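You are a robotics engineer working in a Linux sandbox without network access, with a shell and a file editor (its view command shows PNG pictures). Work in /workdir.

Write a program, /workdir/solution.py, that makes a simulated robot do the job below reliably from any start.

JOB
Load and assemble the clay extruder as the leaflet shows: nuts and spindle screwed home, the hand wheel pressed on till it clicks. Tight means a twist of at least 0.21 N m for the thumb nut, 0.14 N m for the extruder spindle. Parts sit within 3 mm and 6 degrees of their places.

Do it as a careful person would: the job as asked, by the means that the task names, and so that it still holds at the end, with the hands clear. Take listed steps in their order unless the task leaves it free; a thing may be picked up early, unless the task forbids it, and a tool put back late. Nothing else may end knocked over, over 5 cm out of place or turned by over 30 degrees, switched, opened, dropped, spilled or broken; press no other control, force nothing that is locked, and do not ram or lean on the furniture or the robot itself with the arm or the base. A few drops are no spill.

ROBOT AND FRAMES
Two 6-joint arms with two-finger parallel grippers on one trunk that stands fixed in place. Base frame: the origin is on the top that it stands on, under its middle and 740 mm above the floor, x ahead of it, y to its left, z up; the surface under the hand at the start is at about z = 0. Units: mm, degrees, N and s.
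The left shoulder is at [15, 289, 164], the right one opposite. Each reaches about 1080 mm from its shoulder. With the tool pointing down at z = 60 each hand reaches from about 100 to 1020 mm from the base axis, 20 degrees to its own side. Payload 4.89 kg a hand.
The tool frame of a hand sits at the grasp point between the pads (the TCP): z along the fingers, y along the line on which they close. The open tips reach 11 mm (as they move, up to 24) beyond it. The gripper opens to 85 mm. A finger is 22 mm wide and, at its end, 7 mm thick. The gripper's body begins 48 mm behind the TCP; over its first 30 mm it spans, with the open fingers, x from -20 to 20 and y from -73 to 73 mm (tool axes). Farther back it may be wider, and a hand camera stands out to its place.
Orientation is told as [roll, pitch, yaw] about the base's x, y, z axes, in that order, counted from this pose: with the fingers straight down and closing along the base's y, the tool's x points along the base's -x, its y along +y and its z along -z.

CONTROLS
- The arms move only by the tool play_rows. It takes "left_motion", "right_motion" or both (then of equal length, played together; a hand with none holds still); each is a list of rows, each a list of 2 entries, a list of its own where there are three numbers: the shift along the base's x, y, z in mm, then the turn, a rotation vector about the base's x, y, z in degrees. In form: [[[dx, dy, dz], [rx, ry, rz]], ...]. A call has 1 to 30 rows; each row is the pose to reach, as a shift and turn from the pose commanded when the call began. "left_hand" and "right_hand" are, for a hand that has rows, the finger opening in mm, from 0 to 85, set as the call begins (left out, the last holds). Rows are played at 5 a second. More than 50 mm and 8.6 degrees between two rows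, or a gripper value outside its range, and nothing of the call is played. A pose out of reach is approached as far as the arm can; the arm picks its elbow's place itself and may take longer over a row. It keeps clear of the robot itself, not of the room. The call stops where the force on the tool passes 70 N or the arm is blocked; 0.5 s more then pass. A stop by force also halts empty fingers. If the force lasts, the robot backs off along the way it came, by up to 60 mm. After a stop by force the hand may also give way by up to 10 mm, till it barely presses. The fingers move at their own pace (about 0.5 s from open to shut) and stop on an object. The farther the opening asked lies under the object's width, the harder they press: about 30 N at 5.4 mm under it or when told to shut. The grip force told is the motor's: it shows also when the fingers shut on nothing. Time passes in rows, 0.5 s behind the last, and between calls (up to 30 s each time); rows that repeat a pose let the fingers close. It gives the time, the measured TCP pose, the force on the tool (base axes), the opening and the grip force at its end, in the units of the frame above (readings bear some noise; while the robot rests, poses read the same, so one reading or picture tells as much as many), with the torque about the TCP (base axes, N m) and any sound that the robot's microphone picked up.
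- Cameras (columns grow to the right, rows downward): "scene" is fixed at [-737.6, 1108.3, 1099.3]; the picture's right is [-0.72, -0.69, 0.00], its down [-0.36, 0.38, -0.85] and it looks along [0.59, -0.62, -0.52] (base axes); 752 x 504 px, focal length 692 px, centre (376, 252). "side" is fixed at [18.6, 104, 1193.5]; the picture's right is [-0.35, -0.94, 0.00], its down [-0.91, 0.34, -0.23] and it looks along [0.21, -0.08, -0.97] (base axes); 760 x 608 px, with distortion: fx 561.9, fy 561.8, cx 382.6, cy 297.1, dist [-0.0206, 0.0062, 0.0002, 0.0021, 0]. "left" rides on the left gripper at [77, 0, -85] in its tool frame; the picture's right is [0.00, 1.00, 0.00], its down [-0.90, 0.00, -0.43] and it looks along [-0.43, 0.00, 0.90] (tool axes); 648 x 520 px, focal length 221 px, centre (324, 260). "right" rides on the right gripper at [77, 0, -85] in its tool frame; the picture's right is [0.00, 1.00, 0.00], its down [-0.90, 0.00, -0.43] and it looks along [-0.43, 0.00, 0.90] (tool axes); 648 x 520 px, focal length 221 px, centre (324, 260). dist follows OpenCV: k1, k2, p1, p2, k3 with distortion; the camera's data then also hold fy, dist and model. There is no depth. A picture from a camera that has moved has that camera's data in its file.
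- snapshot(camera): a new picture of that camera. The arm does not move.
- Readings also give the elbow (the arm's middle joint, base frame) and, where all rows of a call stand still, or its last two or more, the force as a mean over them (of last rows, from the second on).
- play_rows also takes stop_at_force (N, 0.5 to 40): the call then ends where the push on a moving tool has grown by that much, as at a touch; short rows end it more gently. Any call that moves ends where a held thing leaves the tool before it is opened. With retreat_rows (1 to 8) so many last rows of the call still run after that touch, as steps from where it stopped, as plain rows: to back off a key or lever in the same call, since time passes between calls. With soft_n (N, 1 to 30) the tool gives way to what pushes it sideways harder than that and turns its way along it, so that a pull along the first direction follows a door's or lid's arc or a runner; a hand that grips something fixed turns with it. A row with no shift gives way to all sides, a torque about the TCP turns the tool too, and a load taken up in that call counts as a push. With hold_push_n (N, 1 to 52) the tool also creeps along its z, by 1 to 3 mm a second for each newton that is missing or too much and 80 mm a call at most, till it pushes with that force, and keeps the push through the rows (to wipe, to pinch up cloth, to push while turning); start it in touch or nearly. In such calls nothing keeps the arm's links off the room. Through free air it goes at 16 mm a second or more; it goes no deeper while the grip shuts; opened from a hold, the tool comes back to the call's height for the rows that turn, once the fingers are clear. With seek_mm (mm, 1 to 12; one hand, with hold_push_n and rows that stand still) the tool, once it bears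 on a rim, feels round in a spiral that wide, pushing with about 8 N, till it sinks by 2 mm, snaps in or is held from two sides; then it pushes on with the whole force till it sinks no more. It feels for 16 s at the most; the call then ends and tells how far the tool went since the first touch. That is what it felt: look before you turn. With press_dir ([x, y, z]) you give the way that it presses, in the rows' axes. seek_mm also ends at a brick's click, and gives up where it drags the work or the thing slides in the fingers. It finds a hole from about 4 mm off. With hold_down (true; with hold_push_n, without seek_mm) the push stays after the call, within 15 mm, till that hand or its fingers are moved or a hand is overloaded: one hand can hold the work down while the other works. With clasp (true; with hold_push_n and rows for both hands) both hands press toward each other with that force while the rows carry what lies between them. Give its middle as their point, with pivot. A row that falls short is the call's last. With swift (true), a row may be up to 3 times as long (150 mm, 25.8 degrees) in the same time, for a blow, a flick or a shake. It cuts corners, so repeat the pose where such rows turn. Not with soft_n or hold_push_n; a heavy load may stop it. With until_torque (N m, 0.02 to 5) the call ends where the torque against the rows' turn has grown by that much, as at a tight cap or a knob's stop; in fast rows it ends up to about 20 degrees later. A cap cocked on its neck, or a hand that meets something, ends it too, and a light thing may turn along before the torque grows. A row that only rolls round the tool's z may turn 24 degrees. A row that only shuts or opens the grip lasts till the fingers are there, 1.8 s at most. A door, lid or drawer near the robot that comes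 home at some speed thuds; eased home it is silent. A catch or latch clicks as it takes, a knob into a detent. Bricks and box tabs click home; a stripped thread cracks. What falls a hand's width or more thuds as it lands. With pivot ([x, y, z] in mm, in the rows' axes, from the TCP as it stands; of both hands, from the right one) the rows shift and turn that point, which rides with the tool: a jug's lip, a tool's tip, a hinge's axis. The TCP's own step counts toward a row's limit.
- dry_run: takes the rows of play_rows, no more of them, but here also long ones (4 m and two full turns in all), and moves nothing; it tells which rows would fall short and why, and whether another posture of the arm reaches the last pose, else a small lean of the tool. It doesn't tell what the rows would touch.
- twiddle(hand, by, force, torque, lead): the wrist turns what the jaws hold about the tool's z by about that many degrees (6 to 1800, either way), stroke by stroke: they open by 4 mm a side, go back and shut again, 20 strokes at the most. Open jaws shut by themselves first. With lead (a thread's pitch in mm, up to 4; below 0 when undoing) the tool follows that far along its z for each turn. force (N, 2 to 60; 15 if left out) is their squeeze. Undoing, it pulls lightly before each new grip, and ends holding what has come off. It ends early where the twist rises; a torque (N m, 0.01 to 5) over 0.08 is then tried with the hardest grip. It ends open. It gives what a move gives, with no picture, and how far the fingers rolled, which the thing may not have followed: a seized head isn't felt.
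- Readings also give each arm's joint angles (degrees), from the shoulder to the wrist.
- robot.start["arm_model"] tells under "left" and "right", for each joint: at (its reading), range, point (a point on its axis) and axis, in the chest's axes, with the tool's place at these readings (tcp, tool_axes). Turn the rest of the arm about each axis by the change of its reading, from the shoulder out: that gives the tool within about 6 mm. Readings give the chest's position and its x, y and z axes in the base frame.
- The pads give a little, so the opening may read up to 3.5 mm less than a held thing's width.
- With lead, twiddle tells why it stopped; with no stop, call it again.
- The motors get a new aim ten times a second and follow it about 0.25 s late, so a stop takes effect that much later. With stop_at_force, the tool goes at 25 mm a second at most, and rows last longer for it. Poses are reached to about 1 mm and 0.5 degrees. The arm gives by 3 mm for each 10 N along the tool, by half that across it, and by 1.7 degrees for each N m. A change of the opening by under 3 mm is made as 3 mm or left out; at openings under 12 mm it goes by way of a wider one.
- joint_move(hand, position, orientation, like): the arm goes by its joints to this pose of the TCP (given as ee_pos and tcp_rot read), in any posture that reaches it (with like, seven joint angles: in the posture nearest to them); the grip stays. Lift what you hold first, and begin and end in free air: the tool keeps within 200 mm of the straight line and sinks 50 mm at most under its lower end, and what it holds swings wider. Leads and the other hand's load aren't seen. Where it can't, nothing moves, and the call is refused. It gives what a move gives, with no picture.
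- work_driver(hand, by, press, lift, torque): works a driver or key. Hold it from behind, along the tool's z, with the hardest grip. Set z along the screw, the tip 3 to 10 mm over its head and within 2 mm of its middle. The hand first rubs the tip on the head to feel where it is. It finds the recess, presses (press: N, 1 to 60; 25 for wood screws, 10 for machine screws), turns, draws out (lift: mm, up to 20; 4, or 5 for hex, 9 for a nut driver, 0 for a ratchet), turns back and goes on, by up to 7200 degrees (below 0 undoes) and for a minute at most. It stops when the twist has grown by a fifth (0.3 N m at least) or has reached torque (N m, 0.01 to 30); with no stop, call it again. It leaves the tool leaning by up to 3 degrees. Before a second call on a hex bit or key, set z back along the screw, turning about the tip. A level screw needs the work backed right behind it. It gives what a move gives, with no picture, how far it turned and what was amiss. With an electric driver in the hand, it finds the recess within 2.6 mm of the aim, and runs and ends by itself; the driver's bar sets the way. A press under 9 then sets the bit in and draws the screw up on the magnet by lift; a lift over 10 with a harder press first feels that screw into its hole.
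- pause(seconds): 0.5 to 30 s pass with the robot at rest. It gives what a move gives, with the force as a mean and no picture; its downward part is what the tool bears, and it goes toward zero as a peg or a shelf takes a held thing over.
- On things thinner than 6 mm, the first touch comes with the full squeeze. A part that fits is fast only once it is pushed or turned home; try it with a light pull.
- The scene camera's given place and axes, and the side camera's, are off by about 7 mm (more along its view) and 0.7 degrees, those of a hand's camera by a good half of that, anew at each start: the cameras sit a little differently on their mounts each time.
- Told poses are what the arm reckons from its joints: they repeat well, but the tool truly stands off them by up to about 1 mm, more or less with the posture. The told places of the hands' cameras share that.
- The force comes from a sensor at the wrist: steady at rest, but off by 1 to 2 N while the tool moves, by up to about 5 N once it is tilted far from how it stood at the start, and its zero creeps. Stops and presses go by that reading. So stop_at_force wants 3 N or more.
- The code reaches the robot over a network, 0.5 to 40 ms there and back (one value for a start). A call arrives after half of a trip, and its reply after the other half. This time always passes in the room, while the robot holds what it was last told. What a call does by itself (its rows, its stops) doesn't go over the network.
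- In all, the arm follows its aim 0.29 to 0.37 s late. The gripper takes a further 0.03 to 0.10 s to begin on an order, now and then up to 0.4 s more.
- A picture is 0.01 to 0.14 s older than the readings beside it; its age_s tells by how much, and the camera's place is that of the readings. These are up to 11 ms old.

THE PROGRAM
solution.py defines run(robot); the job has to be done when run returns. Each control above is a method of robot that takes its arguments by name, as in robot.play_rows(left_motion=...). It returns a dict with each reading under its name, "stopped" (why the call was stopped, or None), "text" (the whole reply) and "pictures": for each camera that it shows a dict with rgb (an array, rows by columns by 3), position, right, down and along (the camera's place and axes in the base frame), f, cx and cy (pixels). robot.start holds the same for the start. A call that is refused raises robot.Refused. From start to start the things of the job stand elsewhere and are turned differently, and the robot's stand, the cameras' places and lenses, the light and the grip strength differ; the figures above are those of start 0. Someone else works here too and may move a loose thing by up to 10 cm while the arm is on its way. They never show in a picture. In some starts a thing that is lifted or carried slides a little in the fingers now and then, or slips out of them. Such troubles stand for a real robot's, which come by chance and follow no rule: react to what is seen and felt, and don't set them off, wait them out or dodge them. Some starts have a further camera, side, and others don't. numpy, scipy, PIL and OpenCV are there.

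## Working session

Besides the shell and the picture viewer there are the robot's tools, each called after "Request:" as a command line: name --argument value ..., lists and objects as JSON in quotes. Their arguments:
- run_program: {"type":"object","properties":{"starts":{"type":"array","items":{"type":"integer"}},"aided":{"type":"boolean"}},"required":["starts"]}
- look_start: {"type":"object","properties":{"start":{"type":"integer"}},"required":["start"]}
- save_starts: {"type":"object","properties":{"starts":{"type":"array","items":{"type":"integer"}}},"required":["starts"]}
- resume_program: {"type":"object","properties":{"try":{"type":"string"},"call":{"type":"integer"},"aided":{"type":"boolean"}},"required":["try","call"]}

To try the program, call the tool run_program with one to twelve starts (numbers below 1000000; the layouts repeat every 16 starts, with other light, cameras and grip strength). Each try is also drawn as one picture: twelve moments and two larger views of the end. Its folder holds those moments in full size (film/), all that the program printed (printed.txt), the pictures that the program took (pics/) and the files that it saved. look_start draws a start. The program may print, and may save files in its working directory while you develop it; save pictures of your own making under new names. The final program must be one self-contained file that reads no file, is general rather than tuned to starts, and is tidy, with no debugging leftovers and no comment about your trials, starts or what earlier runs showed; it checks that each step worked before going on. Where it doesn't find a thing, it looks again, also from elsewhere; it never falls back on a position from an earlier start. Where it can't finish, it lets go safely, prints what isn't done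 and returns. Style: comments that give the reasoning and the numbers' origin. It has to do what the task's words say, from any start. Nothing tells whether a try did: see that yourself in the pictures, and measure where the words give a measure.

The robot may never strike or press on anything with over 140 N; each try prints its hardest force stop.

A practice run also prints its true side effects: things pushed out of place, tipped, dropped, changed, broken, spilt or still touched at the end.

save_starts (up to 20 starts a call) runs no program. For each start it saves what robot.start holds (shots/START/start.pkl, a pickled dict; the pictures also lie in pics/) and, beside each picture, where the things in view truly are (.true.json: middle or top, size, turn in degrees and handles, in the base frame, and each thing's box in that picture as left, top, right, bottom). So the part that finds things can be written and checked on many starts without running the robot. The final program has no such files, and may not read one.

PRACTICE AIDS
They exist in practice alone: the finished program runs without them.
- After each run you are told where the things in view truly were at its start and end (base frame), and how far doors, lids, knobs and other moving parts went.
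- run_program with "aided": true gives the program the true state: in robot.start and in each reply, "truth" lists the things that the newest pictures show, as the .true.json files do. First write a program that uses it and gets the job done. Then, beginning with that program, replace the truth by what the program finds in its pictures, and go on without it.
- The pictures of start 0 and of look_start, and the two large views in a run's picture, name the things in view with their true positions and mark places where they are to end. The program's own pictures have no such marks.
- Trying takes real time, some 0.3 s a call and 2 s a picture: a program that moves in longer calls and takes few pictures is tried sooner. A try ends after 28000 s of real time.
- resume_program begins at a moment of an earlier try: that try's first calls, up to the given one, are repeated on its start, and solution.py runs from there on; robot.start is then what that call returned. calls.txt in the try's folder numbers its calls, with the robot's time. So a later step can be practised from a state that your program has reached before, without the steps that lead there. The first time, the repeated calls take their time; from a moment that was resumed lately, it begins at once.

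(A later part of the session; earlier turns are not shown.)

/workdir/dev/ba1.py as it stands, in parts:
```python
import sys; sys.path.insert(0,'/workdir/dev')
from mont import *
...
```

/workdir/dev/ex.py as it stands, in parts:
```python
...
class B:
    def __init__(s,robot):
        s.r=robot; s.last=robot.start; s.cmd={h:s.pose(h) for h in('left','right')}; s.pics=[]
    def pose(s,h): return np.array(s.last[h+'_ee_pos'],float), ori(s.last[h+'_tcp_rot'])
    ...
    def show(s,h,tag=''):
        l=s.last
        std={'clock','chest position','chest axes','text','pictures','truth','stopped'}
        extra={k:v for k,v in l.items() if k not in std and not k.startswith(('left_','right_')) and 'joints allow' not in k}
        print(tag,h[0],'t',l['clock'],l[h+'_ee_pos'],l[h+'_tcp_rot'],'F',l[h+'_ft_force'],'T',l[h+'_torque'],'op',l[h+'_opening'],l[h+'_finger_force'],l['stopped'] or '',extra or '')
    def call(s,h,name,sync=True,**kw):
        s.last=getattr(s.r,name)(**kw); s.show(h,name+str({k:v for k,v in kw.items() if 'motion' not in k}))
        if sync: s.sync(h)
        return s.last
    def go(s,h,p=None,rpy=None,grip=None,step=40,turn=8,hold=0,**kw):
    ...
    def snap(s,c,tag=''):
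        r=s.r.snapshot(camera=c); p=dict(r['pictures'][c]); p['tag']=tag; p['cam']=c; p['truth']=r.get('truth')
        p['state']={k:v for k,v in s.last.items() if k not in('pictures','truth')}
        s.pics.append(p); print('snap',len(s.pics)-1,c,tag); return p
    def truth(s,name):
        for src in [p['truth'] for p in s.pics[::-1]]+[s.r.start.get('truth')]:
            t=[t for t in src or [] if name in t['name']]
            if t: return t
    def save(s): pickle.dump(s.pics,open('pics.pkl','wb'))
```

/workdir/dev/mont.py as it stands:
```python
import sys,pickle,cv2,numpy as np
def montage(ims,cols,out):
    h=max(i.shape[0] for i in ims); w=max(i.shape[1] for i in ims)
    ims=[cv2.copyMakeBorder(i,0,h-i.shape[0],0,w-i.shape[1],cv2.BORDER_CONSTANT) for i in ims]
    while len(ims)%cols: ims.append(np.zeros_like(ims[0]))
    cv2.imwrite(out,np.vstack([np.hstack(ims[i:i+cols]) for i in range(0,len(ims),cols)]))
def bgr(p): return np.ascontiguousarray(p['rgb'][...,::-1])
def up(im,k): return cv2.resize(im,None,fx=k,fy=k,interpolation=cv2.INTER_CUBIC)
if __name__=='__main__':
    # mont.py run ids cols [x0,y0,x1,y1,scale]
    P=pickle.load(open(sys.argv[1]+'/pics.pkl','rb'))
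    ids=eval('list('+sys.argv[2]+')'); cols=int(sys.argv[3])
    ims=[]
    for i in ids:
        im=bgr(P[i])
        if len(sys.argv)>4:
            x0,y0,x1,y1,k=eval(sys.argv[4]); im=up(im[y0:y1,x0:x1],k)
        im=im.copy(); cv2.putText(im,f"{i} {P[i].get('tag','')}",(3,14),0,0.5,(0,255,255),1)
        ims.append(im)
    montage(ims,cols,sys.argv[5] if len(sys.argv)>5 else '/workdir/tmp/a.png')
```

View /workdir/tmp/a.png

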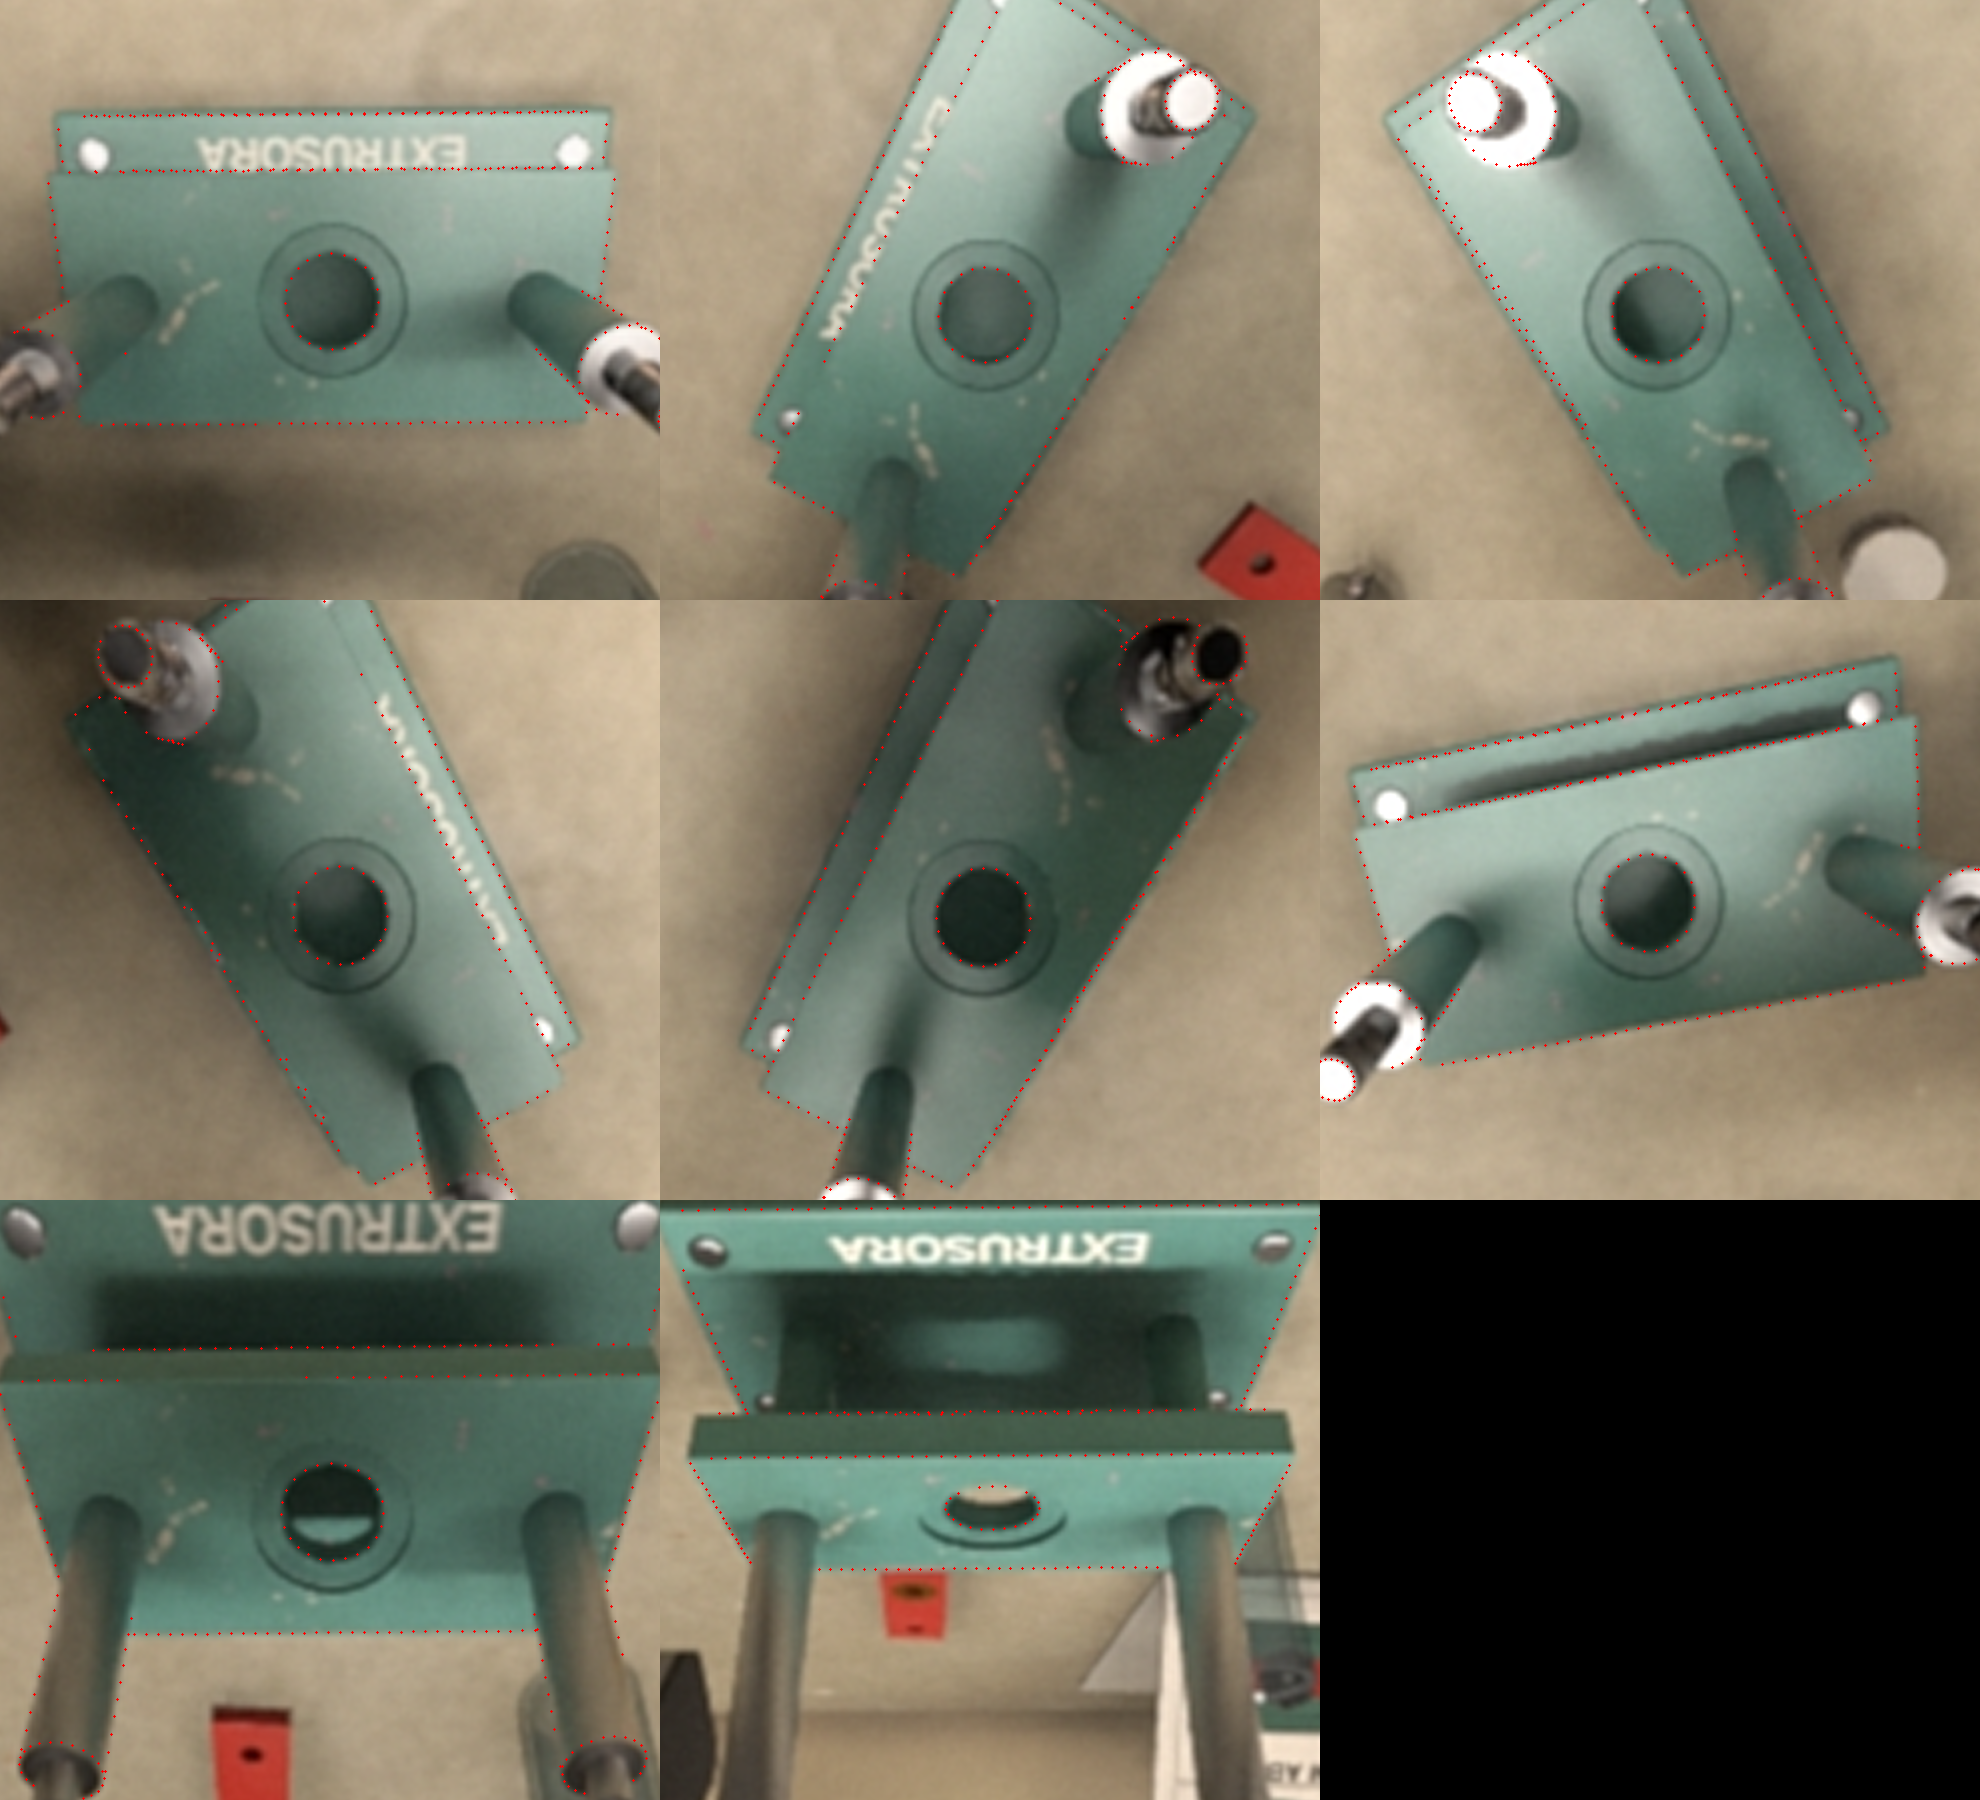

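```bash
cd /workdir; cat >> dev/ex.py <<'EOF'
def tip(w): return np.sqrt(57.5**2-(w/2-5.7)**2)-33
def azim(b,h): 
    q=b.last[h+'_joint angles']; return q[0] if h=='right' else -q[0]
def curyaw(b,h):
    q=b.last[h+'_joint angles']; return q[0]-q[6] if h=='right' else q[6]-q[0]
def fly(b,h,p,yaw,grip=None,hold=1):
    y0=curyaw(b,h); p0=b.cmd[h][0]; n=int(np.ceil(abs(yaw-y0)/150+1e-3))
    for i in range(1,n+1):
        b.go(h,p0+(np.array(p)-p0)*i/n,[0,0,y0+(yaw-y0)*i/n],grip=grip,hold=hold)
def pick(b,h,xy,yaw,w,tipz,zf=260,squeeze=6):
    z=tipz+tip(w)
    b.go(h,[*b.cmd[h][0][:2],max(zf,b.cmd[h][0][2])])
    fly(b,h,[*xy,zf],yaw,grip=min(85,w+20))
    b.go(h,[*xy,z+45],hold=1); b.snap(h,'pre')
    b.go(h,[*xy,z],step=15,hold=1)
    b.go(h,grip=w-squeeze,hold=3); b.snap(h,'held')
    b.go(h,[*xy,zf]); b.snap(h,'lifted')
EOF
cat > solution.py <<'EOF'
import sys; sys.path.insert(0,'/workdir/dev')
from ex import *
S=np.array([315.5,-85.5])
def run(robot):
    b=B(robot); h='right'
    b.go('left',[400,330,340])
    b.go(h,[330,-200,300])
    def put(h,yaw,w,tipz_on_part,bottom,rel_w,stop=True,off=(0,0),start=12):
        z=bottom+tipz_on_part+tip(w)
        fly(b,h,[*(S+off),260],yaw)
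        b.go(h,[*(S+off),z+start],step=25,hold=1); b.snap(h,'above')
        if stop: b.go(h,[*(S+off),z-3],step=2,stop_at_force=5)
        else: b.go(h,[*(S+off),z],step=2,stop_at_force=5)
        print('expected',z)
        b.call(h,'pause',seconds=.5,sync=False)
        b.go(h,grip=rel_w,hold=3); b.snap(h,'released')
        b.go(h,[*(S+off),260],hold=1); p=b.snap(h,'after'); print([ (t['name'],t['centre'],t['yaw'],t['tilt']) for t in p['truth'] if abs(t['centre'][0]-315)<70 and abs(t['centre'][1]+85)<70])
    pick(b,h,(95,28),170,35,5)
    put(h,120,35,5,63,43)
    pick(b,h,(429,5),0,45,50)
    put(h,90,45,50,66,55)
    b.go(h,[330,-300,300])
    h='left'
    pick(b,h,(293,327),0,33,11)
    put(h,-90,33,11,131,42,stop=False,start=15)
    pick(b,h,(316,74),-90,33,11)
    put(h,-90,33,11,131,42,stop=False,start=15)
    b.go(h,[330,300,300]); h='right'
    pick(b,h,(339,-209),90,35,10)
    put(h,90,35,10,132,44,stop=False,start=15)
    b.save()
EOF
```

```text
(no output)
```

Request:
run_program --starts '[0]' --aided true

```text
start 0: the program ran to its end; ended at 113 s after 95 calls; force stops 0; side effects: none; picture: runs/005_start0/film.png
truly, at the start (base frame, mm): star die middle [95.0, 28.0, 6.0], turned 18.0 degrees; extruder barrel middle [429.0, 5.0, 37.0], turned -76.0 degrees; pink clay billet middle [293.0, 327.0, 11.0], turned -26.0 degrees; yellow clay billet middle [316.0, 74.0, 11.0], turned 41.0 degrees; extruder piston middle [339.0, -209.0, 10.0], turned 179.0 degrees; extruder yoke middle [496.0, -122.0, 5.0], turned 176.0 degrees; thumb nut middle [235.0, -247.0, 8.0], turned -174.0 degrees; thumb nut middle [402.0, -520.0, 8.0], turned 71.0 degrees; extruder spindle middle [154.0, -136.0, 11.0], turned 167.0 degrees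; hand wheel middle [401.0, -296.0, 10.0], turned 28.0 degrees; leaflet middle [603.0, 189.0, 133.0], turned -97.0 degrees; spindle rest middle [295.0, -420.0, 12.0], turned -90.0 degrees; blue clay billet middle [335.0, 240.0, 11.0], turned -90.0 degrees
truly, at the end (base frame, mm): star die middle [149.0, 29.0, 6.0], turned 19.0 degrees; extruder barrel middle [316.0, -85.0, 103.0], turned 14.0 degrees; pink clay billet middle [315.0, -86.0, 74.0], turned -118.0 degrees; yellow clay billet middle [316.0, -86.0, 96.0], turned 44.0 degrees; extruder piston middle [315.0, -85.0, 117.0], turned 179.0 degrees; extruder yoke middle [496.0, -122.0, 5.0], turned 176.0 degrees; thumb nut middle [235.0, -247.0, 8.0], turned -174.0 degrees; thumb nut middle [402.0, -520.0, 8.0], turned 71.0 degrees; extruder spindle middle [154.0, -136.0, 11.0], turned 167.0 degrees; hand wheel middle [401.0, -296.0, 10.0], turned 28.0 degrees; blue clay billet middle [335.0, 240.0, 11.0], turned -90.0 degrees; ribbon die middle [235.0, 135.0, 6.0], turned -90.0 degrees; leaflet middle [603.0, 189.0, 133.0], turned -97.0 degrees; spindle rest middle [295.0, -420.0, 12.0], turned -90.0 degrees
 -85.9, 165.3] [0.0, 0.0, -90.1] F [0.0, -0.4, -0.4] T [0.07, 0.02, 0.02] op 41.4 0.0  
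snap 22 left released
go [315.5, -85.5, 260.0] l t 92.5 [315.3, -85.6, 259.9] [0.0, 0.0, -90.1] F [-0.4, 0.1, -1.0] T [-0.01, -0.05, -0.01] op 41.4 0.1  
snap 23 left after
[('extruder barrel', [316.0, -85.0, 103.0], 14.0, 0), ('pink clay billet', [315.0, -86.0, 74.0], -118.0, 0), ('yellow clay billet', [316.0, -86.0, 96.0], 44.0, 0)]
go [330.0, 300.0, 300.0] l t 95.1 [330.2, 299.5, 299.6] [0.0, -0.3, -90.1] F [-0.5, -0.4, -0.5] T [0.06, -0.06, 0.0] op 41.4 0.1  
go [330.0, -300.0, 300.0] r t 95.8 [329.7, -299.8, 299.6] [0.1, -0.1, 90.0] F [0.0, 0.3, -0.2] T [-0.06, 0.02, 0.0] op 54.8 0.1  
go [339.0, -209.0, 260.0] r t 97.2 [338.4, -209.3, 260.3] [0.1, -0.1, 90.0] F [-0.5, -0.2, 0.0] T [0.02, -0.07, 0.0] op 54.8 0.0  
go [339.0, -209.0, 78.3] r t 99.0 [338.4, -210.0, 78.2] [0.1, -0.1, 90.0] F [-0.4, 0.2, -0.3] T [-0.04, -0.04, 0.0] op 54.8 0.0  
snap 24 right pre
go [339.0, -209.0, 33.3] r t 100.4 [338.0, -209.1, 33.0] [0.1, -0.1, 90.0] F [0.0, -0.1, 0.0] T [-0.01, 0.02, 0.0] op 54.8 0.0  
go [339.0, -209.0, 33.3] r t 102.0 [338.0, -209.0, 33.3] [0.1, -0.1, 90.0] F [0.0, -0.3, 0.4] T [0.03, 0.0, 0.0] op 34.8 28.6  
snap 25 right held
go [339.0, -209.0, 260.0] r t 103.8 [338.1, -209.5, 260.0] [0.1, -0.1, 90.0] F [0.4, -0.1, -0.6] T [0.01, 0.06, -0.01] op 34.8 28.8  
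snap 26 right lifted
go [315.5, -85.5, 260.0] r t 105.4 [314.9, -85.1, 259.7] [0.1, -0.2, 90.0] F [0.3, 0.0, -0.3] T [-0.01, 0.04, 0.0] op 34.8 29.2  
go [315.5, -85.5, 180.3] r t 107.0 [315.2, -85.3, 180.4] [0.1, -0.1, 90.0] F [0.2, 0.5, 0.2] T [-0.08, 0.04, 0.0] op 34.8 28.8  
snap 27 right above
go [315.5, -85.5, 165.3]{'stop_at_force': 5} r t 109.2 [315.1, -85.3, 165.4] [0.1, -0.1, 90.0] F [0.1, 0.0, -0.5] T [0.0, 0.01, 0.01] op 34.8 28.7  
expected 165.2761939011515
pause{'seconds': 0.5} r t 110.2 [315.1, -85.3, 165.5] [0.1, -0.1, 90.0] F [0.0, -0.2, -0.5] T [0.02, 0.0, 0.0] op 34.8 28.0  
go [315.5, -85.5, 165.3] r t 111.8 [315.1, -85.3, 165.4] [0.1, -0.1, 90.0] F [-0.3, 0.2, -0.2] T [-0.03, -0.03, 0.0] op 44.4 0.0  
snap 28 right released
go [315.5, -85.5, 260.0] r t 113.2 [315.1, -85.3, 259.8] [0.1, -0.1, 90.0] F [0.0, 0.0, -0.4] T [-0.01, 0.01, -0.01] op 44.8 0.1  
snap 29 right after
[('extruder barrel', [316.0, -85.0, 103.0], 14.0, 0), ('pink clay billet', [315.0, -86.0, 74.0], -118.0, 0), ('yellow clay billet', [316.0, -86.0, 96.0], 44.0, 0), ('extruder piston', [315.0, -85.0, 117.0], 179.0, 0)]
```

```bash
cd /workdir; d=$(ls -d runs/* | tail -1); cat $d/printed.txt | grep -v "^snap" | cut -c1-330; python3 dev/mont.py $d "range(30)" 6 "200,130,460,400,1.25"
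```

```text
go [400.0, 330.0, 340.0] l t 2.1 [399.7, 330.1, 339.6] [-0.2, -0.1, 0.0] F [-0.2, -0.7, -0.3] T [0.12, 0.01, 0.0] op 85.1 0.1  
go [330.0, -200.0, 300.0] r t 4.0 [329.0, -199.7, 300.5] [-0.3, -0.2, 0.0] F [-0.1, 0.1, 0.2] T [-0.01, -0.01, 0.0] op 85.1 0.0  
go [330.0, -200.0, 300.0] r t 4.8 [329.4, -200.0, 300.5] [-0.2, -0.1, 0.0] F [-0.2, 0.0, 0.4] T [0.0, -0.02, 0.01] op 85.1 0.1  
go [212.5, -86.0, 280.0] r t 7.8 [212.4, -85.9, 280.4] [0.0, 0.3, 84.9] F [-0.9, -0.4, 0.2] T [0.05, -0.14, 0.0] op 55.1 0.0  
go [95.0, 28.0, 260.0] r t 10.8 [95.3, 28.2, 259.9] [0.3, 0.1, 170.1] F [-0.2, -0.2, 0.3] T [0.03, -0.03, 0.0] op 55.1 0.0  
go [95.0, 28.0, 73.3] r t 12.6 [95.3, 27.5, 73.8] [0.3, 0.1, 170.0] F [0.4, 0.8, 0.0] T [-0.13, 0.05, 0.01] op 55.1 0.0  
go [95.0, 28.0, 28.3] r t 14.0 [95.3, 27.7, 28.1] [0.3, 0.1, 170.0] F [0.1, -0.5, 0.3] T [0.05, 0.0, 0.0] op 55.1 0.1  
go [95.0, 28.0, 28.3] r t 15.6 [95.3, 27.7, 28.1] [0.3, 0.1, 170.0] F [0.1, -0.4, 0.8] T [0.04, 0.01, 0.02] op 29.2 0.1  
go [95.0, 28.0, 260.0] r t 17.4 [94.9, 27.5, 259.9] [0.0, 0.1, 170.0] F [-0.7, 0.4, 0.1] T [-0.07, -0.1, -0.01] op 29.2 0.1  
go [315.5, -85.5, 260.0] r t 19.6 [315.6, -85.7, 260.1] [0.1, 0.2, 120.0] F [-0.8, 0.4, 0.3] T [-0.07, -0.11, 0.01] op 29.2 0.0  
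go [315.5, -85.5, 103.3] r t 21.8 [315.9, -85.5, 103.7] [0.1, 0.3, 120.0] F [-0.7, 0.2, -0.1] T [-0.03, -0.09, 0.01] op 29.2 0.0  
go [315.5, -85.5, 88.3]{'stop_at_force': 5} r t 24.2 [316.0, -85.4, 90.0] [0.0, 0.2, 120.0] F [-0.6, 0.1, 0.7] T [-0.04, -0.08, 0.0] op 29.2 0.1 stopped in row 8 (right hand): the force on the tool changed by as much as was asked; the commanded pose now lies on the row's line, as far along as the tool got {'stopped in row 8 (rig
expected 91.27619390115149
pause{'seconds': 0.5} r t 25.2 [316.0, -85.3, 90.0] [0.0, 0.3, 120.0] F [-1.0, 0.0, 0.6] T [-0.01, -0.11, 0.01] op 29.2 0.1  
go [316.0, -85.4, 90.0] r t 26.8 [316.0, -85.3, 90.0] [0.0, 0.3, 120.0] F [-0.7, 0.2, 0.3] T [-0.03, -0.09, 0.0] op 43.3 0.2  
go [315.5, -85.5, 260.0] r t 28.6 [314.7, -85.2, 259.7] [0.0, 0.3, 120.1] F [0.0, 0.4, -0.1] T [-0.07, -0.01, -0.01] op 43.3 0.0  
[]
go [315.5, -85.5, 260.0] r t 29.4 [315.0, -85.5, 259.5] [0.1, 0.3, 120.0] F [-0.2, 0.2, -0.5] T [-0.04, -0.04, -0.01] op 43.3 0.0  
go [429.0, 5.0, 260.0] r t 33.4 [428.5, 5.1, 260.0] [0.1, -0.3, 0.0] F [-0.7, -0.2, -0.1] T [0.01, -0.09, -0.01] op 65.1 0.1  
go [429.0, 5.0, 117.0] r t 35.0 [428.4, 5.0, 116.9] [0.1, -0.3, 0.0] F [-0.2, 0.2, 0.3] T [-0.05, -0.02, 0.0] op 65.1 0.1  
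go [429.0, 5.0, 72.0] r t 36.4 [428.9, 5.1, 71.8] [0.2, -0.3, 0.0] F [-0.6, 0.0, 0.3] T [0.0, -0.08, 0.0] op 65.1 0.1  
go [429.0, 5.0, 72.0] r t 38.6 [428.9, 5.1, 72.1] [0.2, -0.3, 0.0] F [-0.3, -0.1, 0.6] T [-0.02, -0.03, 0.0] op 44.8 26.2  
go [429.0, 5.0, 260.0] r t 40.2 [428.4, 5.0, 259.6] [0.1, -0.2, 0.0] F [-0.3, 0.5, -0.6] T [-0.07, -0.04, -0.02] op 44.8 25.9  
go [315.5, -85.5, 260.0] r t 43.4 [315.4, -85.5, 259.6] [0.1, -0.1, 90.1] F [-0.2, 0.4, -1.2] T [-0.06, -0.02, 0.0] op 44.8 25.7  
go [315.5, -85.5, 150.0] r t 45.2 [315.3, -85.7, 150.1] [0.1, -0.1, 90.0] F [-0.2, 0.2, -0.1] T [-0.04, -0.03, 0.0] op 44.8 25.7  
go [315.5, -85.5, 135.0]{'stop_at_force': 5} r t 47.5 [315.4, -85.4, 138.2] [0.1, -0.1, 90.0] F [-0.5, -0.2, 0.8] T [0.01, -0.1, 0.0] op 44.8 25.8 stopped in row 8 (right hand): the force on the tool changed by as much as was asked; the commanded pose now lies on the row's line, as far along as the tool got {'stopped in row 8 (r
expected 137.99099926351585
pause{'seconds': 0.5} r t 48.5 [315.4, -85.4, 138.2] [0.1, -0.1, 90.0] F [-0.5, 0.1, 0.2] T [-0.02, -0.09, 0.0] op 44.8 25.8  
go [315.4, -85.4, 138.2] r t 50.0 [315.4, -85.4, 138.2] [0.1, -0.1, 90.0] F [-0.6, 0.0, 0.1] T [-0.01, -0.09, 0.0] op 54.8 0.0  
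go [315.5, -85.5, 260.0] r t 51.6 [314.8, -85.9, 260.2] [0.1, -0.1, 90.0] F [0.0, 0.3, -0.2] T [-0.06, 0.01, -0.01] op 54.8 0.0  
[('extruder barrel', [316.0, -86.0, 103.0], 14.0, 0)]
go [330.0, -300.0, 300.0] r t 53.5 [329.3, -299.9, 299.4] [0.1, -0.4, 90.0] F [-0.1, 0.3, 0.0] T [-0.07, -0.01, 0.0] op 54.8 0.1  
go [400.0, 330.0, 340.0] l t 54.2 [400.2, 329.7, 340.0] [0.0, 0.0, 0.0] F [-0.2, -0.4, -0.6] T [0.07, -0.01, -0.01] op 85.1 0.1  
go [293.0, 327.0, 260.0] l t 55.8 [293.0, 326.8, 260.0] [0.0, -0.1, 0.0] F [0.1, -0.4, -0.4] T [0.05, 0.03, 0.02] op 53.3 0.0  
go [293.0, 327.0, 79.5] l t 57.6 [292.5, 326.9, 79.4] [0.0, 0.0, 0.0] F [0.4, 0.0, -0.4] T [0.0, 0.07, -0.01] op 53.3 0.1  
go [293.0, 327.0, 34.5] l t 59.0 [292.9, 326.9, 34.7] [0.0, 0.0, 0.0] F [0.6, -0.2, 0.1] T [0.03, 0.08, -0.01] op 53.3 0.2  
go [293.0, 327.0, 34.5] l t 61.2 [292.8, 326.9, 34.9] [0.0, 0.0, 0.0] F [0.4, 0.0, 0.0] T [0.0, 0.06, -0.03] op 33.3 28.5  
go [293.0, 327.0, 260.0] l t 63.0 [292.7, 326.8, 259.6] [0.0, 0.0, 0.0] F [-0.5, -0.5, -1.7] T [0.05, -0.08, -0.01] op 33.3 28.9  
go [315.5, -85.5, 260.0] l t 66.2 [315.6, -86.2, 259.8] [0.0, -0.1, -90.2] F [0.2, 0.4, -0.6] T [-0.08, 0.02, 0.0] op 33.3 28.1  
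go [315.5, -85.5, 180.5] l t 67.8 [315.3, -86.1, 180.5] [0.0, 0.0, -90.1] F [-0.2, 0.1, -0.7] T [-0.01, -0.02, 0.02] op 33.3 28.3  
go [315.5, -85.5, 165.5]{'stop_at_force': 5} l t 70.0 [315.4, -86.0, 165.0] [0.0, 0.0, -90.1] F [-0.5, -0.2, -0.8] T [0.02, -0.06, 0.01] op 33.3 29.1  
expected 165.4766323358608
pause{'seconds': 0.5} l t 71.0 [315.4, -86.0, 165.0] [0.0, 0.0, -90.1] F [-0.2, -0.1, -0.9] T [0.01, -0.01, 0.0] op 33.3 28.8  
go [315.5, -85.5, 165.5] l t 72.6 [315.3, -86.0, 165.0] [0.0, 0.0, -90.1] F [-0.3, 0.0, -0.7] T [0.0, -0.03, 0.01] op 41.4 0.0  
go [315.5, -85.5, 260.0] l t 74.0 [315.2, -85.7, 259.6] [0.0, 0.0, -90.1] F [-0.1, -0.2, -0.8] T [0.02, 0.0, -0.03] op 41.4 0.2  
[('extruder barrel', [316.0, -86.0, 103.0], 14.0, 0), ('pink clay billet', [315.0, -86.0, 74.0], -119.0, 0)]
go [315.5, -85.5, 260.0] l t 74.9 [315.2, -85.8, 259.4] [0.0, 0.0, -90.1] F [0.2, -0.2, -0.9] T [0.03, 0.05, -0.05] op 41.4 0.0  
go [316.0, 74.0, 260.0] l t 76.5 [315.5, 73.8, 259.5] [0.0, -0.1, -90.1] F [-0.8, -0.7, -0.8] T [0.12, -0.11, 0.02] op 52.9 0.1  
go [316.0, 74.0, 79.5] l t 78.2 [315.5, 74.1, 79.2] [-0.1, 0.0, -90.1] F [-0.2, 0.1, 0.0] T [-0.03, 0.01, 0.01] op 52.9 0.0  
go [316.0, 74.0, 34.5] l t 79.7 [315.7, 73.6, 34.6] [0.0, 0.0, -90.1] F [-0.3, -0.3, 0.0] T [0.04, -0.05, -0.02] op 52.9 0.1  
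go [316.0, 74.0, 34.5] l t 81.2 [315.7, 73.6, 34.8] [0.0, 0.0, -90.1] F [-0.2, -0.2, -0.4] T [0.01, -0.04, 0.0] op 33.3 27.9  
go [316.0, 74.0, 260.0] l t 83.0 [316.0, 73.4, 260.7] [0.0, 0.0, -90.1] F [0.0, 0.0, -0.9] T [0.0, 0.0, -0.02] op 33.3 28.4  
go [315.5, -85.5, 260.0] l t 84.7 [315.5, -85.7, 259.7] [-0.1, 0.0, -90.1] F [-0.5, -0.2, -1.5] T [0.02, -0.05, -0.01] op 33.3 29.1  
go [315.5, -85.5, 180.5] l t 86.2 [315.6, -86.0, 180.2] [0.0, 0.0, -90.1] F [0.3, -0.2, -0.5] T [0.04, 0.06, 0.01] op 33.3 29.1  
go [315.5, -85.5, 165.5]{'stop_at_force': 5} l t 88.5 [315.3, -85.9, 165.2] [0.0, 0.0, -90.1] F [-0.3, -0.5, -0.4] T [0.08, -0.01, 0.01] op 33.3 28.9  
expected 165.4766323358608
pause{'seconds': 0.5} l t 89.5 [315.3, -85.9, 165.3] [0.0, 0.0, -90.1] F [0.0, -0.4, -0.2] T [0.06, 0.02, 0.01] op 33.3 28.7  
go [315.5, -85.5, 165.5] l t 91.0 [315.3, -85.9, 165.3] [0.0, 0.0, -90.1] F [0.0, -0.4, -0.4] T [0.07, 0.02, 0.02] op 41.4 0.0  
go [315.5, -85.5, 260.0] l t 92.5 [315.3, -85.6, 259.9] [0.0, 0.0, -90.1] F [-0.4, 0.1, -1.0] T [-0.01, -0.05, -0.01] op 41.4 0.1  
[('extruder barrel', [316.0, -85.0, 103.0], 14.0, 0), ('pink clay billet', [315.0, -86.0, 74.0], -118.0, 0), ('yellow clay billet', [316.0, -86.0, 96.0], 44.0, 0)]
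go [330.0, 300.0, 300.0] l t 95.1 [330.2, 299.5, 299.6] [0.0, -0.3, -90.1] F [-0.5, -0.4, -0.5] T [0.06, -0.06, 0.0] op 41.4 0.1  
go [330.0, -300.0, 300.0] r t 95.8 [329.7, -299.8, 299.6] [0.1, -0.1, 90.0] F [0.0, 0.3, -0.2] T [-0.06, 0.02, 0.0] op 54.8 0.1  
go [339.0, -209.0, 260.0] r t 97.2 [338.4, -209.3, 260.3] [0.1, -0.1, 90.0] F [-0.5, -0.2, 0.0] T [0.02, -0.07, 0.0] op 54.8 0.0  
go [339.0, -209.0, 78.3] r t 99.0 [338.4, -210.0, 78.2] [0.1, -0.1, 90.0] F [-0.4, 0.2, -0.3] T [-0.04, -0.04, 0.0] op 54.8 0.0  
go [339.0, -209.0, 33.3] r t 100.4 [338.0, -209.1, 33.0] [0.1, -0.1, 90.0] F [0.0, -0.1, 0.0] T [-0.01, 0.02, 0.0] op 54.8 0.0  
go [339.0, -209.0, 33.3] r t 102.0 [338.0, -209.0, 33.3] [0.1, -0.1, 90.0] F [0.0, -0.3, 0.4] T [0.03, 0.0, 0.0] op 34.8 28.6  
go [339.0, -209.0, 260.0] r t 103.8 [338.1, -209.5, 260.0] [0.1, -0.1, 90.0] F [0.4, -0.1, -0.6] T [0.01, 0.06, -0.01] op 34.8 28.8  
go [315.5, -85.5, 260.0] r t 105.4 [314.9, -85.1, 259.7] [0.1, -0.2, 90.0] F [0.3, 0.0, -0.3] T [-0.01, 0.04, 0.0] op 34.8 29.2  
go [315.5, -85.5, 180.3] r t 107.0 [315.2, -85.3, 180.4] [0.1, -0.1, 90.0] F [0.2, 0.5, 0.2] T [-0.08, 0.04, 0.0] op 34.8 28.8  
go [315.5, -85.5, 165.3]{'stop_at_force': 5} r t 109.2 [315.1, -85.3, 165.4] [0.1, -0.1, 90.0] F [0.1, 0.0, -0.5] T [0.0, 0.01, 0.01] op 34.8 28.7  
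expected 165.2761939011515
pause{'seconds': 0.5} r t 110.2 [315.1, -85.3, 165.5] [0.1, -0.1, 90.0] F [0.0, -0.2, -0.5] T [0.02, 0.0, 0.0] op 34.8 28.0  
go [315.5, -85.5, 165.3] r t 111.8 [315.1, -85.3, 165.4] [0.1, -0.1, 90.0] F [-0.3, 0.2, -0.2] T [-0.03, -0.03, 0.0] op 44.4 0.0  
go [315.5, -85.5, 260.0] r t 113.2 [315.1, -85.3, 259.8] [0.1, -0.1, 90.0] F [0.0, 0.0, -0.4] T [-0.01, 0.01, -0.01] op 44.8 0.1  
[('extruder barrel', [316.0, -85.0, 103.0], 14.0, 0), ('pink clay billet', [315.0, -86.0, 74.0], -118.0, 0), ('yellow clay billet', [316.0, -86.0, 96.0], 44.0, 0), ('extruder piston', [315.0, -85.0, 117.0], 179.0, 0)]
```

View /workdir/tmp/a.png

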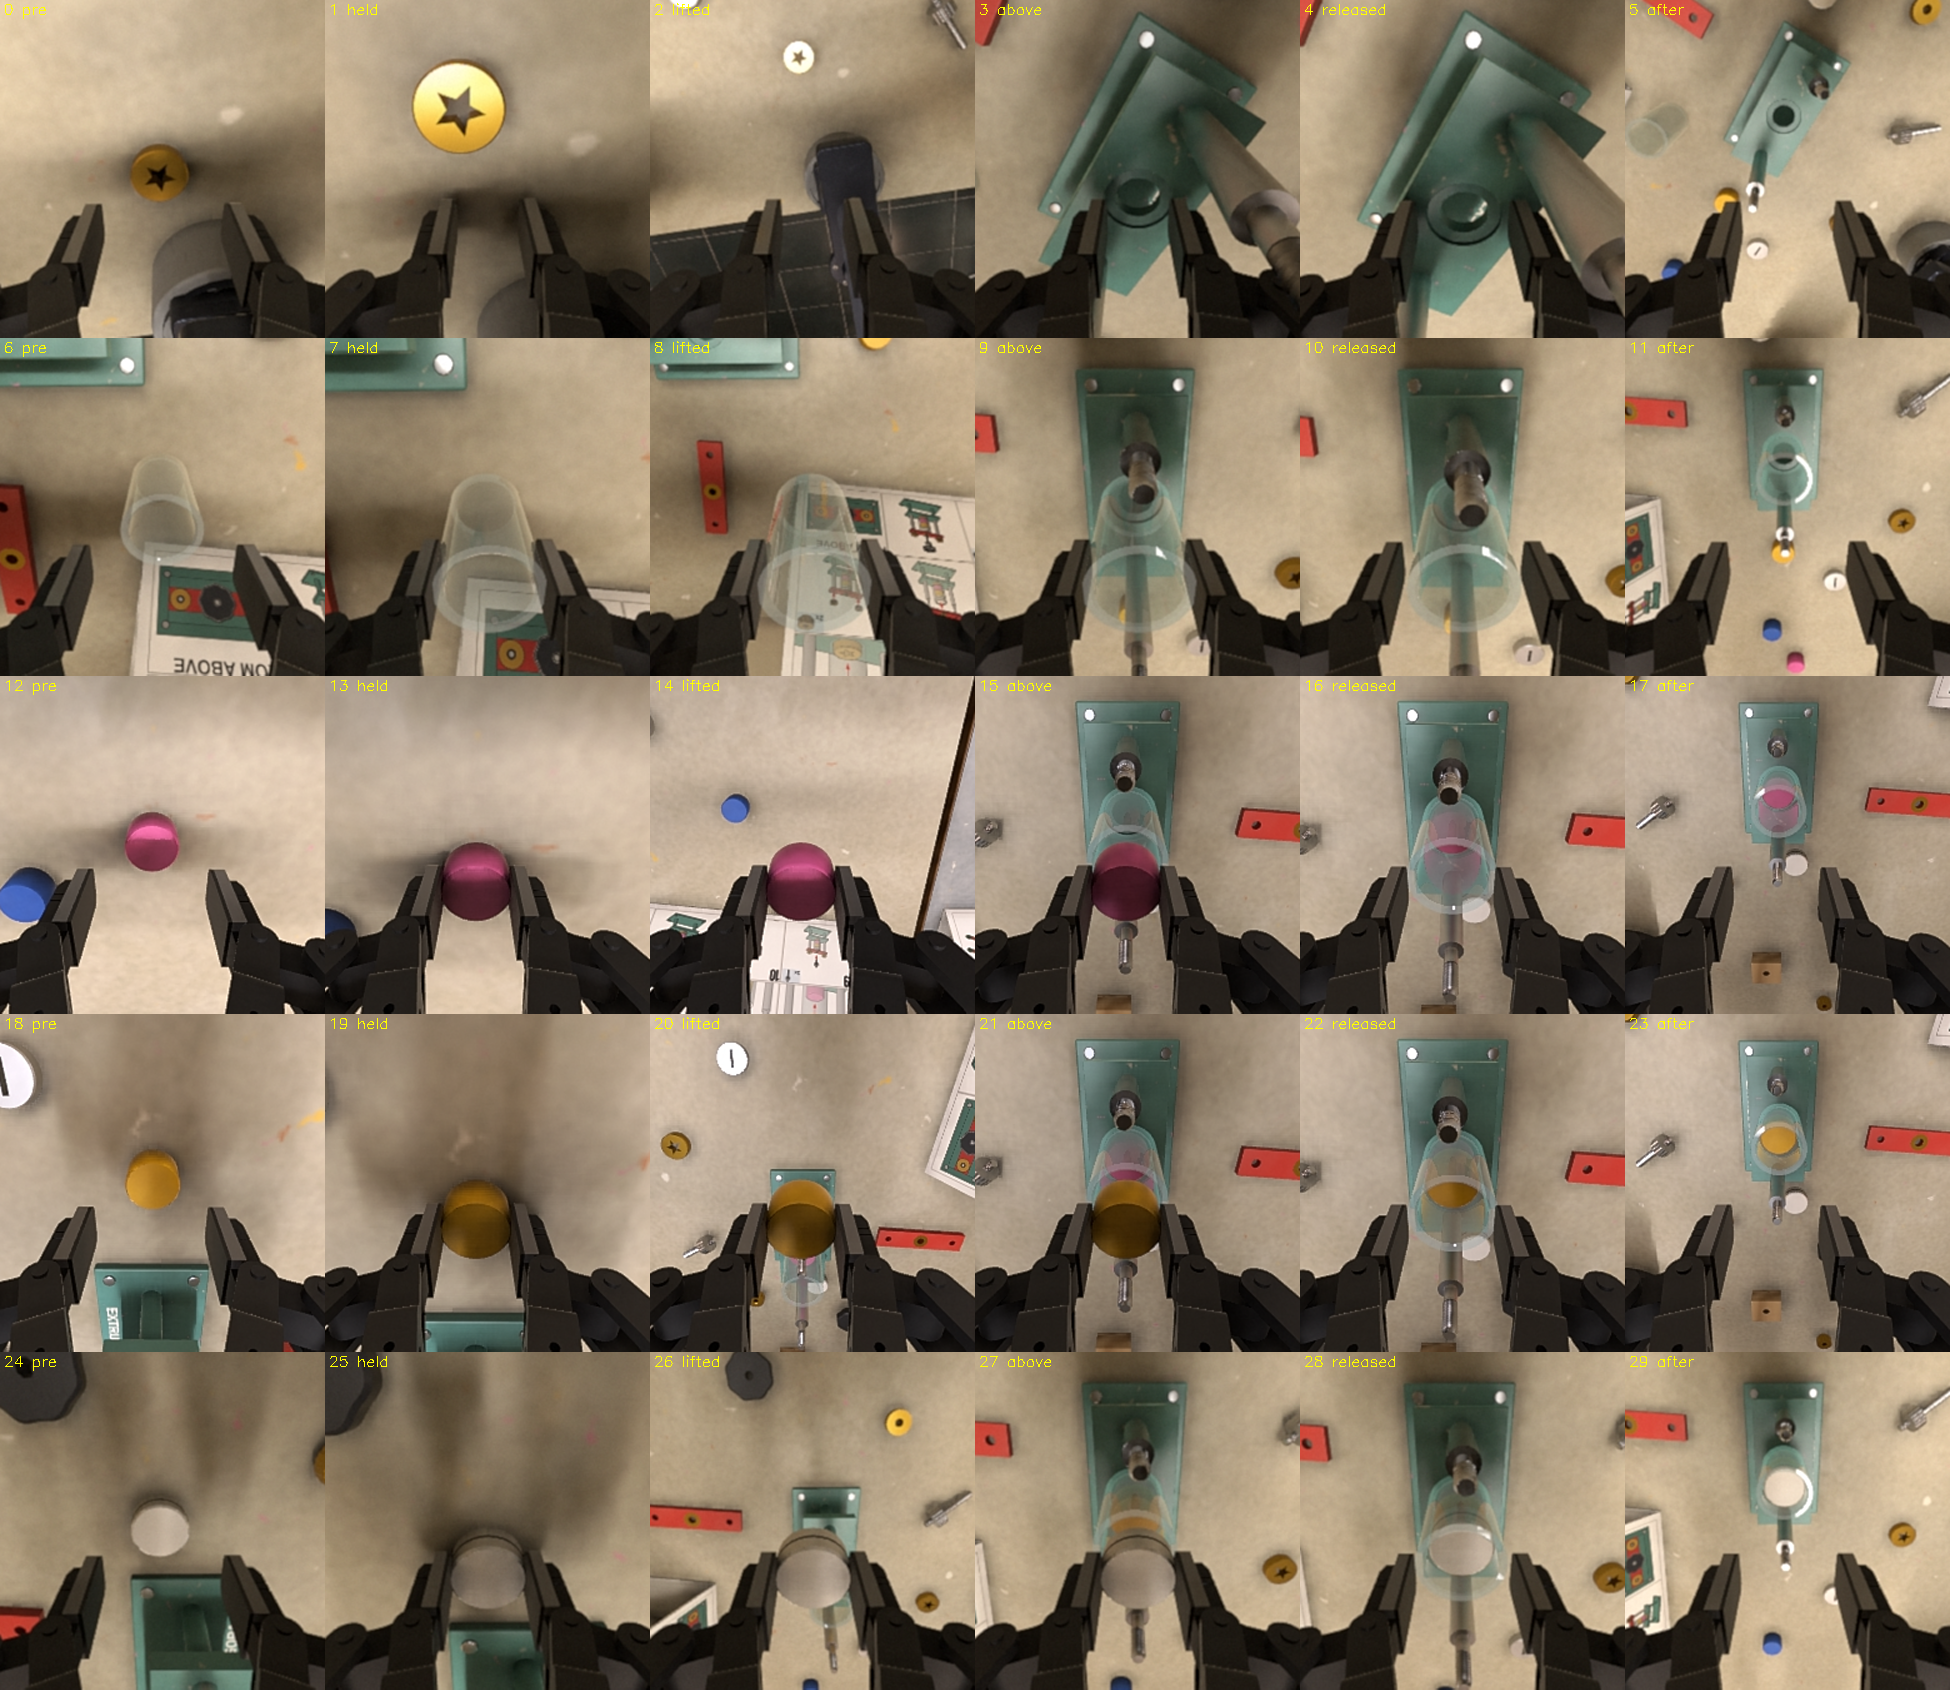

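```bash
cd /workdir; python3 - <<'EOF'
s=open('dev/ex.py').read()
s=s.replace("""l['stopped'] or '',extra or '')""","""(l['stopped'] or '')[:s.n],str(extra)[:s.n*3] if extra and not l['stopped'] else '')""").replace("s.pics=[]","s.pics=[]; s.n=150; s.quiet=False")
s=s.replace("        l=s.last\n","        l=s.last\n        if s.quiet: return\n").replace("print('snap',len(s.pics)-1,c,tag); ","")
s+='''
S=np.array([315.5,-85.5])
def near(p): print([ (t['name'],t['centre'],t['yaw'],t['tilt']) for t in p['truth'] if abs(t['centre'][0]-315)<70 and abs(t['centre'][1]+85)<70])
def put(b,h,yaw,w,tipz_on_part,bottom,rel_w,stop=True,off=(0,0),start=12):
    z=bottom+tipz_on_part+tip(w)
    fly(b,h,[*(S+off),260],yaw)
    b.go(h,[*(S+off),z+start],step=25,hold=1); b.snap(h,'above')
    b.go(h,[*(S+off),z-3*stop],step=2,stop_at_force=5)
    print('expected',z,b.last[h+'_ee_pos'])
    b.go(h,grip=rel_w,hold=3); b.snap(h,'released')
    b.go(h,[*(S+off),260],hold=1); near(b.snap(h,'after'))
'''
open('dev/ex.py','w').write(s)
EOF
cat > solution.py <<'EOF'
import sys; sys.path.insert(0,'/workdir/dev')
from ex import *
def run(robot):
    b=B(robot); h='right'; b.quiet=True
    b.go('left',[400,330,340])
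    b.go(h,[330,-200,300])
    pick(b,h,(95,28),170,35,5)
    if b.last['right_finger_force']<5:
        pick(b,h,b.truth('star die')[0]['centre'][:2],170,35,5)
    put(b,h,120,35,5,63,43)
    pick(b,h,(429,5),0,45,50)
    put(b,h,90,45,50,66,55)
    b.go(h,[330,-300,300])
    h='left'
    pick(b,h,(293,327),0,33,11)
    put(b,h,-90,33,11,131,42,stop=False,start=15)
    pick(b,h,(316,74),-90,33,11)
    put(b,h,-90,33,11,131,42,stop=False,start=15)
    b.go(h,[330,300,300]); h='right'
    pick(b,h,(339,-209),90,35,10)
    put(b,h,90,35,10,132,44,stop=False,start=15)
    b.pics=[]
    pick(b,h,(496,-122),-4,30,2)
    b.quiet=False
    put(b,h,90,30,2,141,40,start=35)
    pick(b,h,(235,-247),90,28,6)
    N=S+[0,-50]
    fly(b,h,[*N,230],90)
    b.go(h,[*N,168.5+6+tip(28)+5],hold=1); b.snap(h,'above')
    b.go(h,[*N,151+6+tip(28)],step=2,stop_at_force=4); b.snap(h,'touch')
    b.save()
EOF
```

```text
(no output)
```

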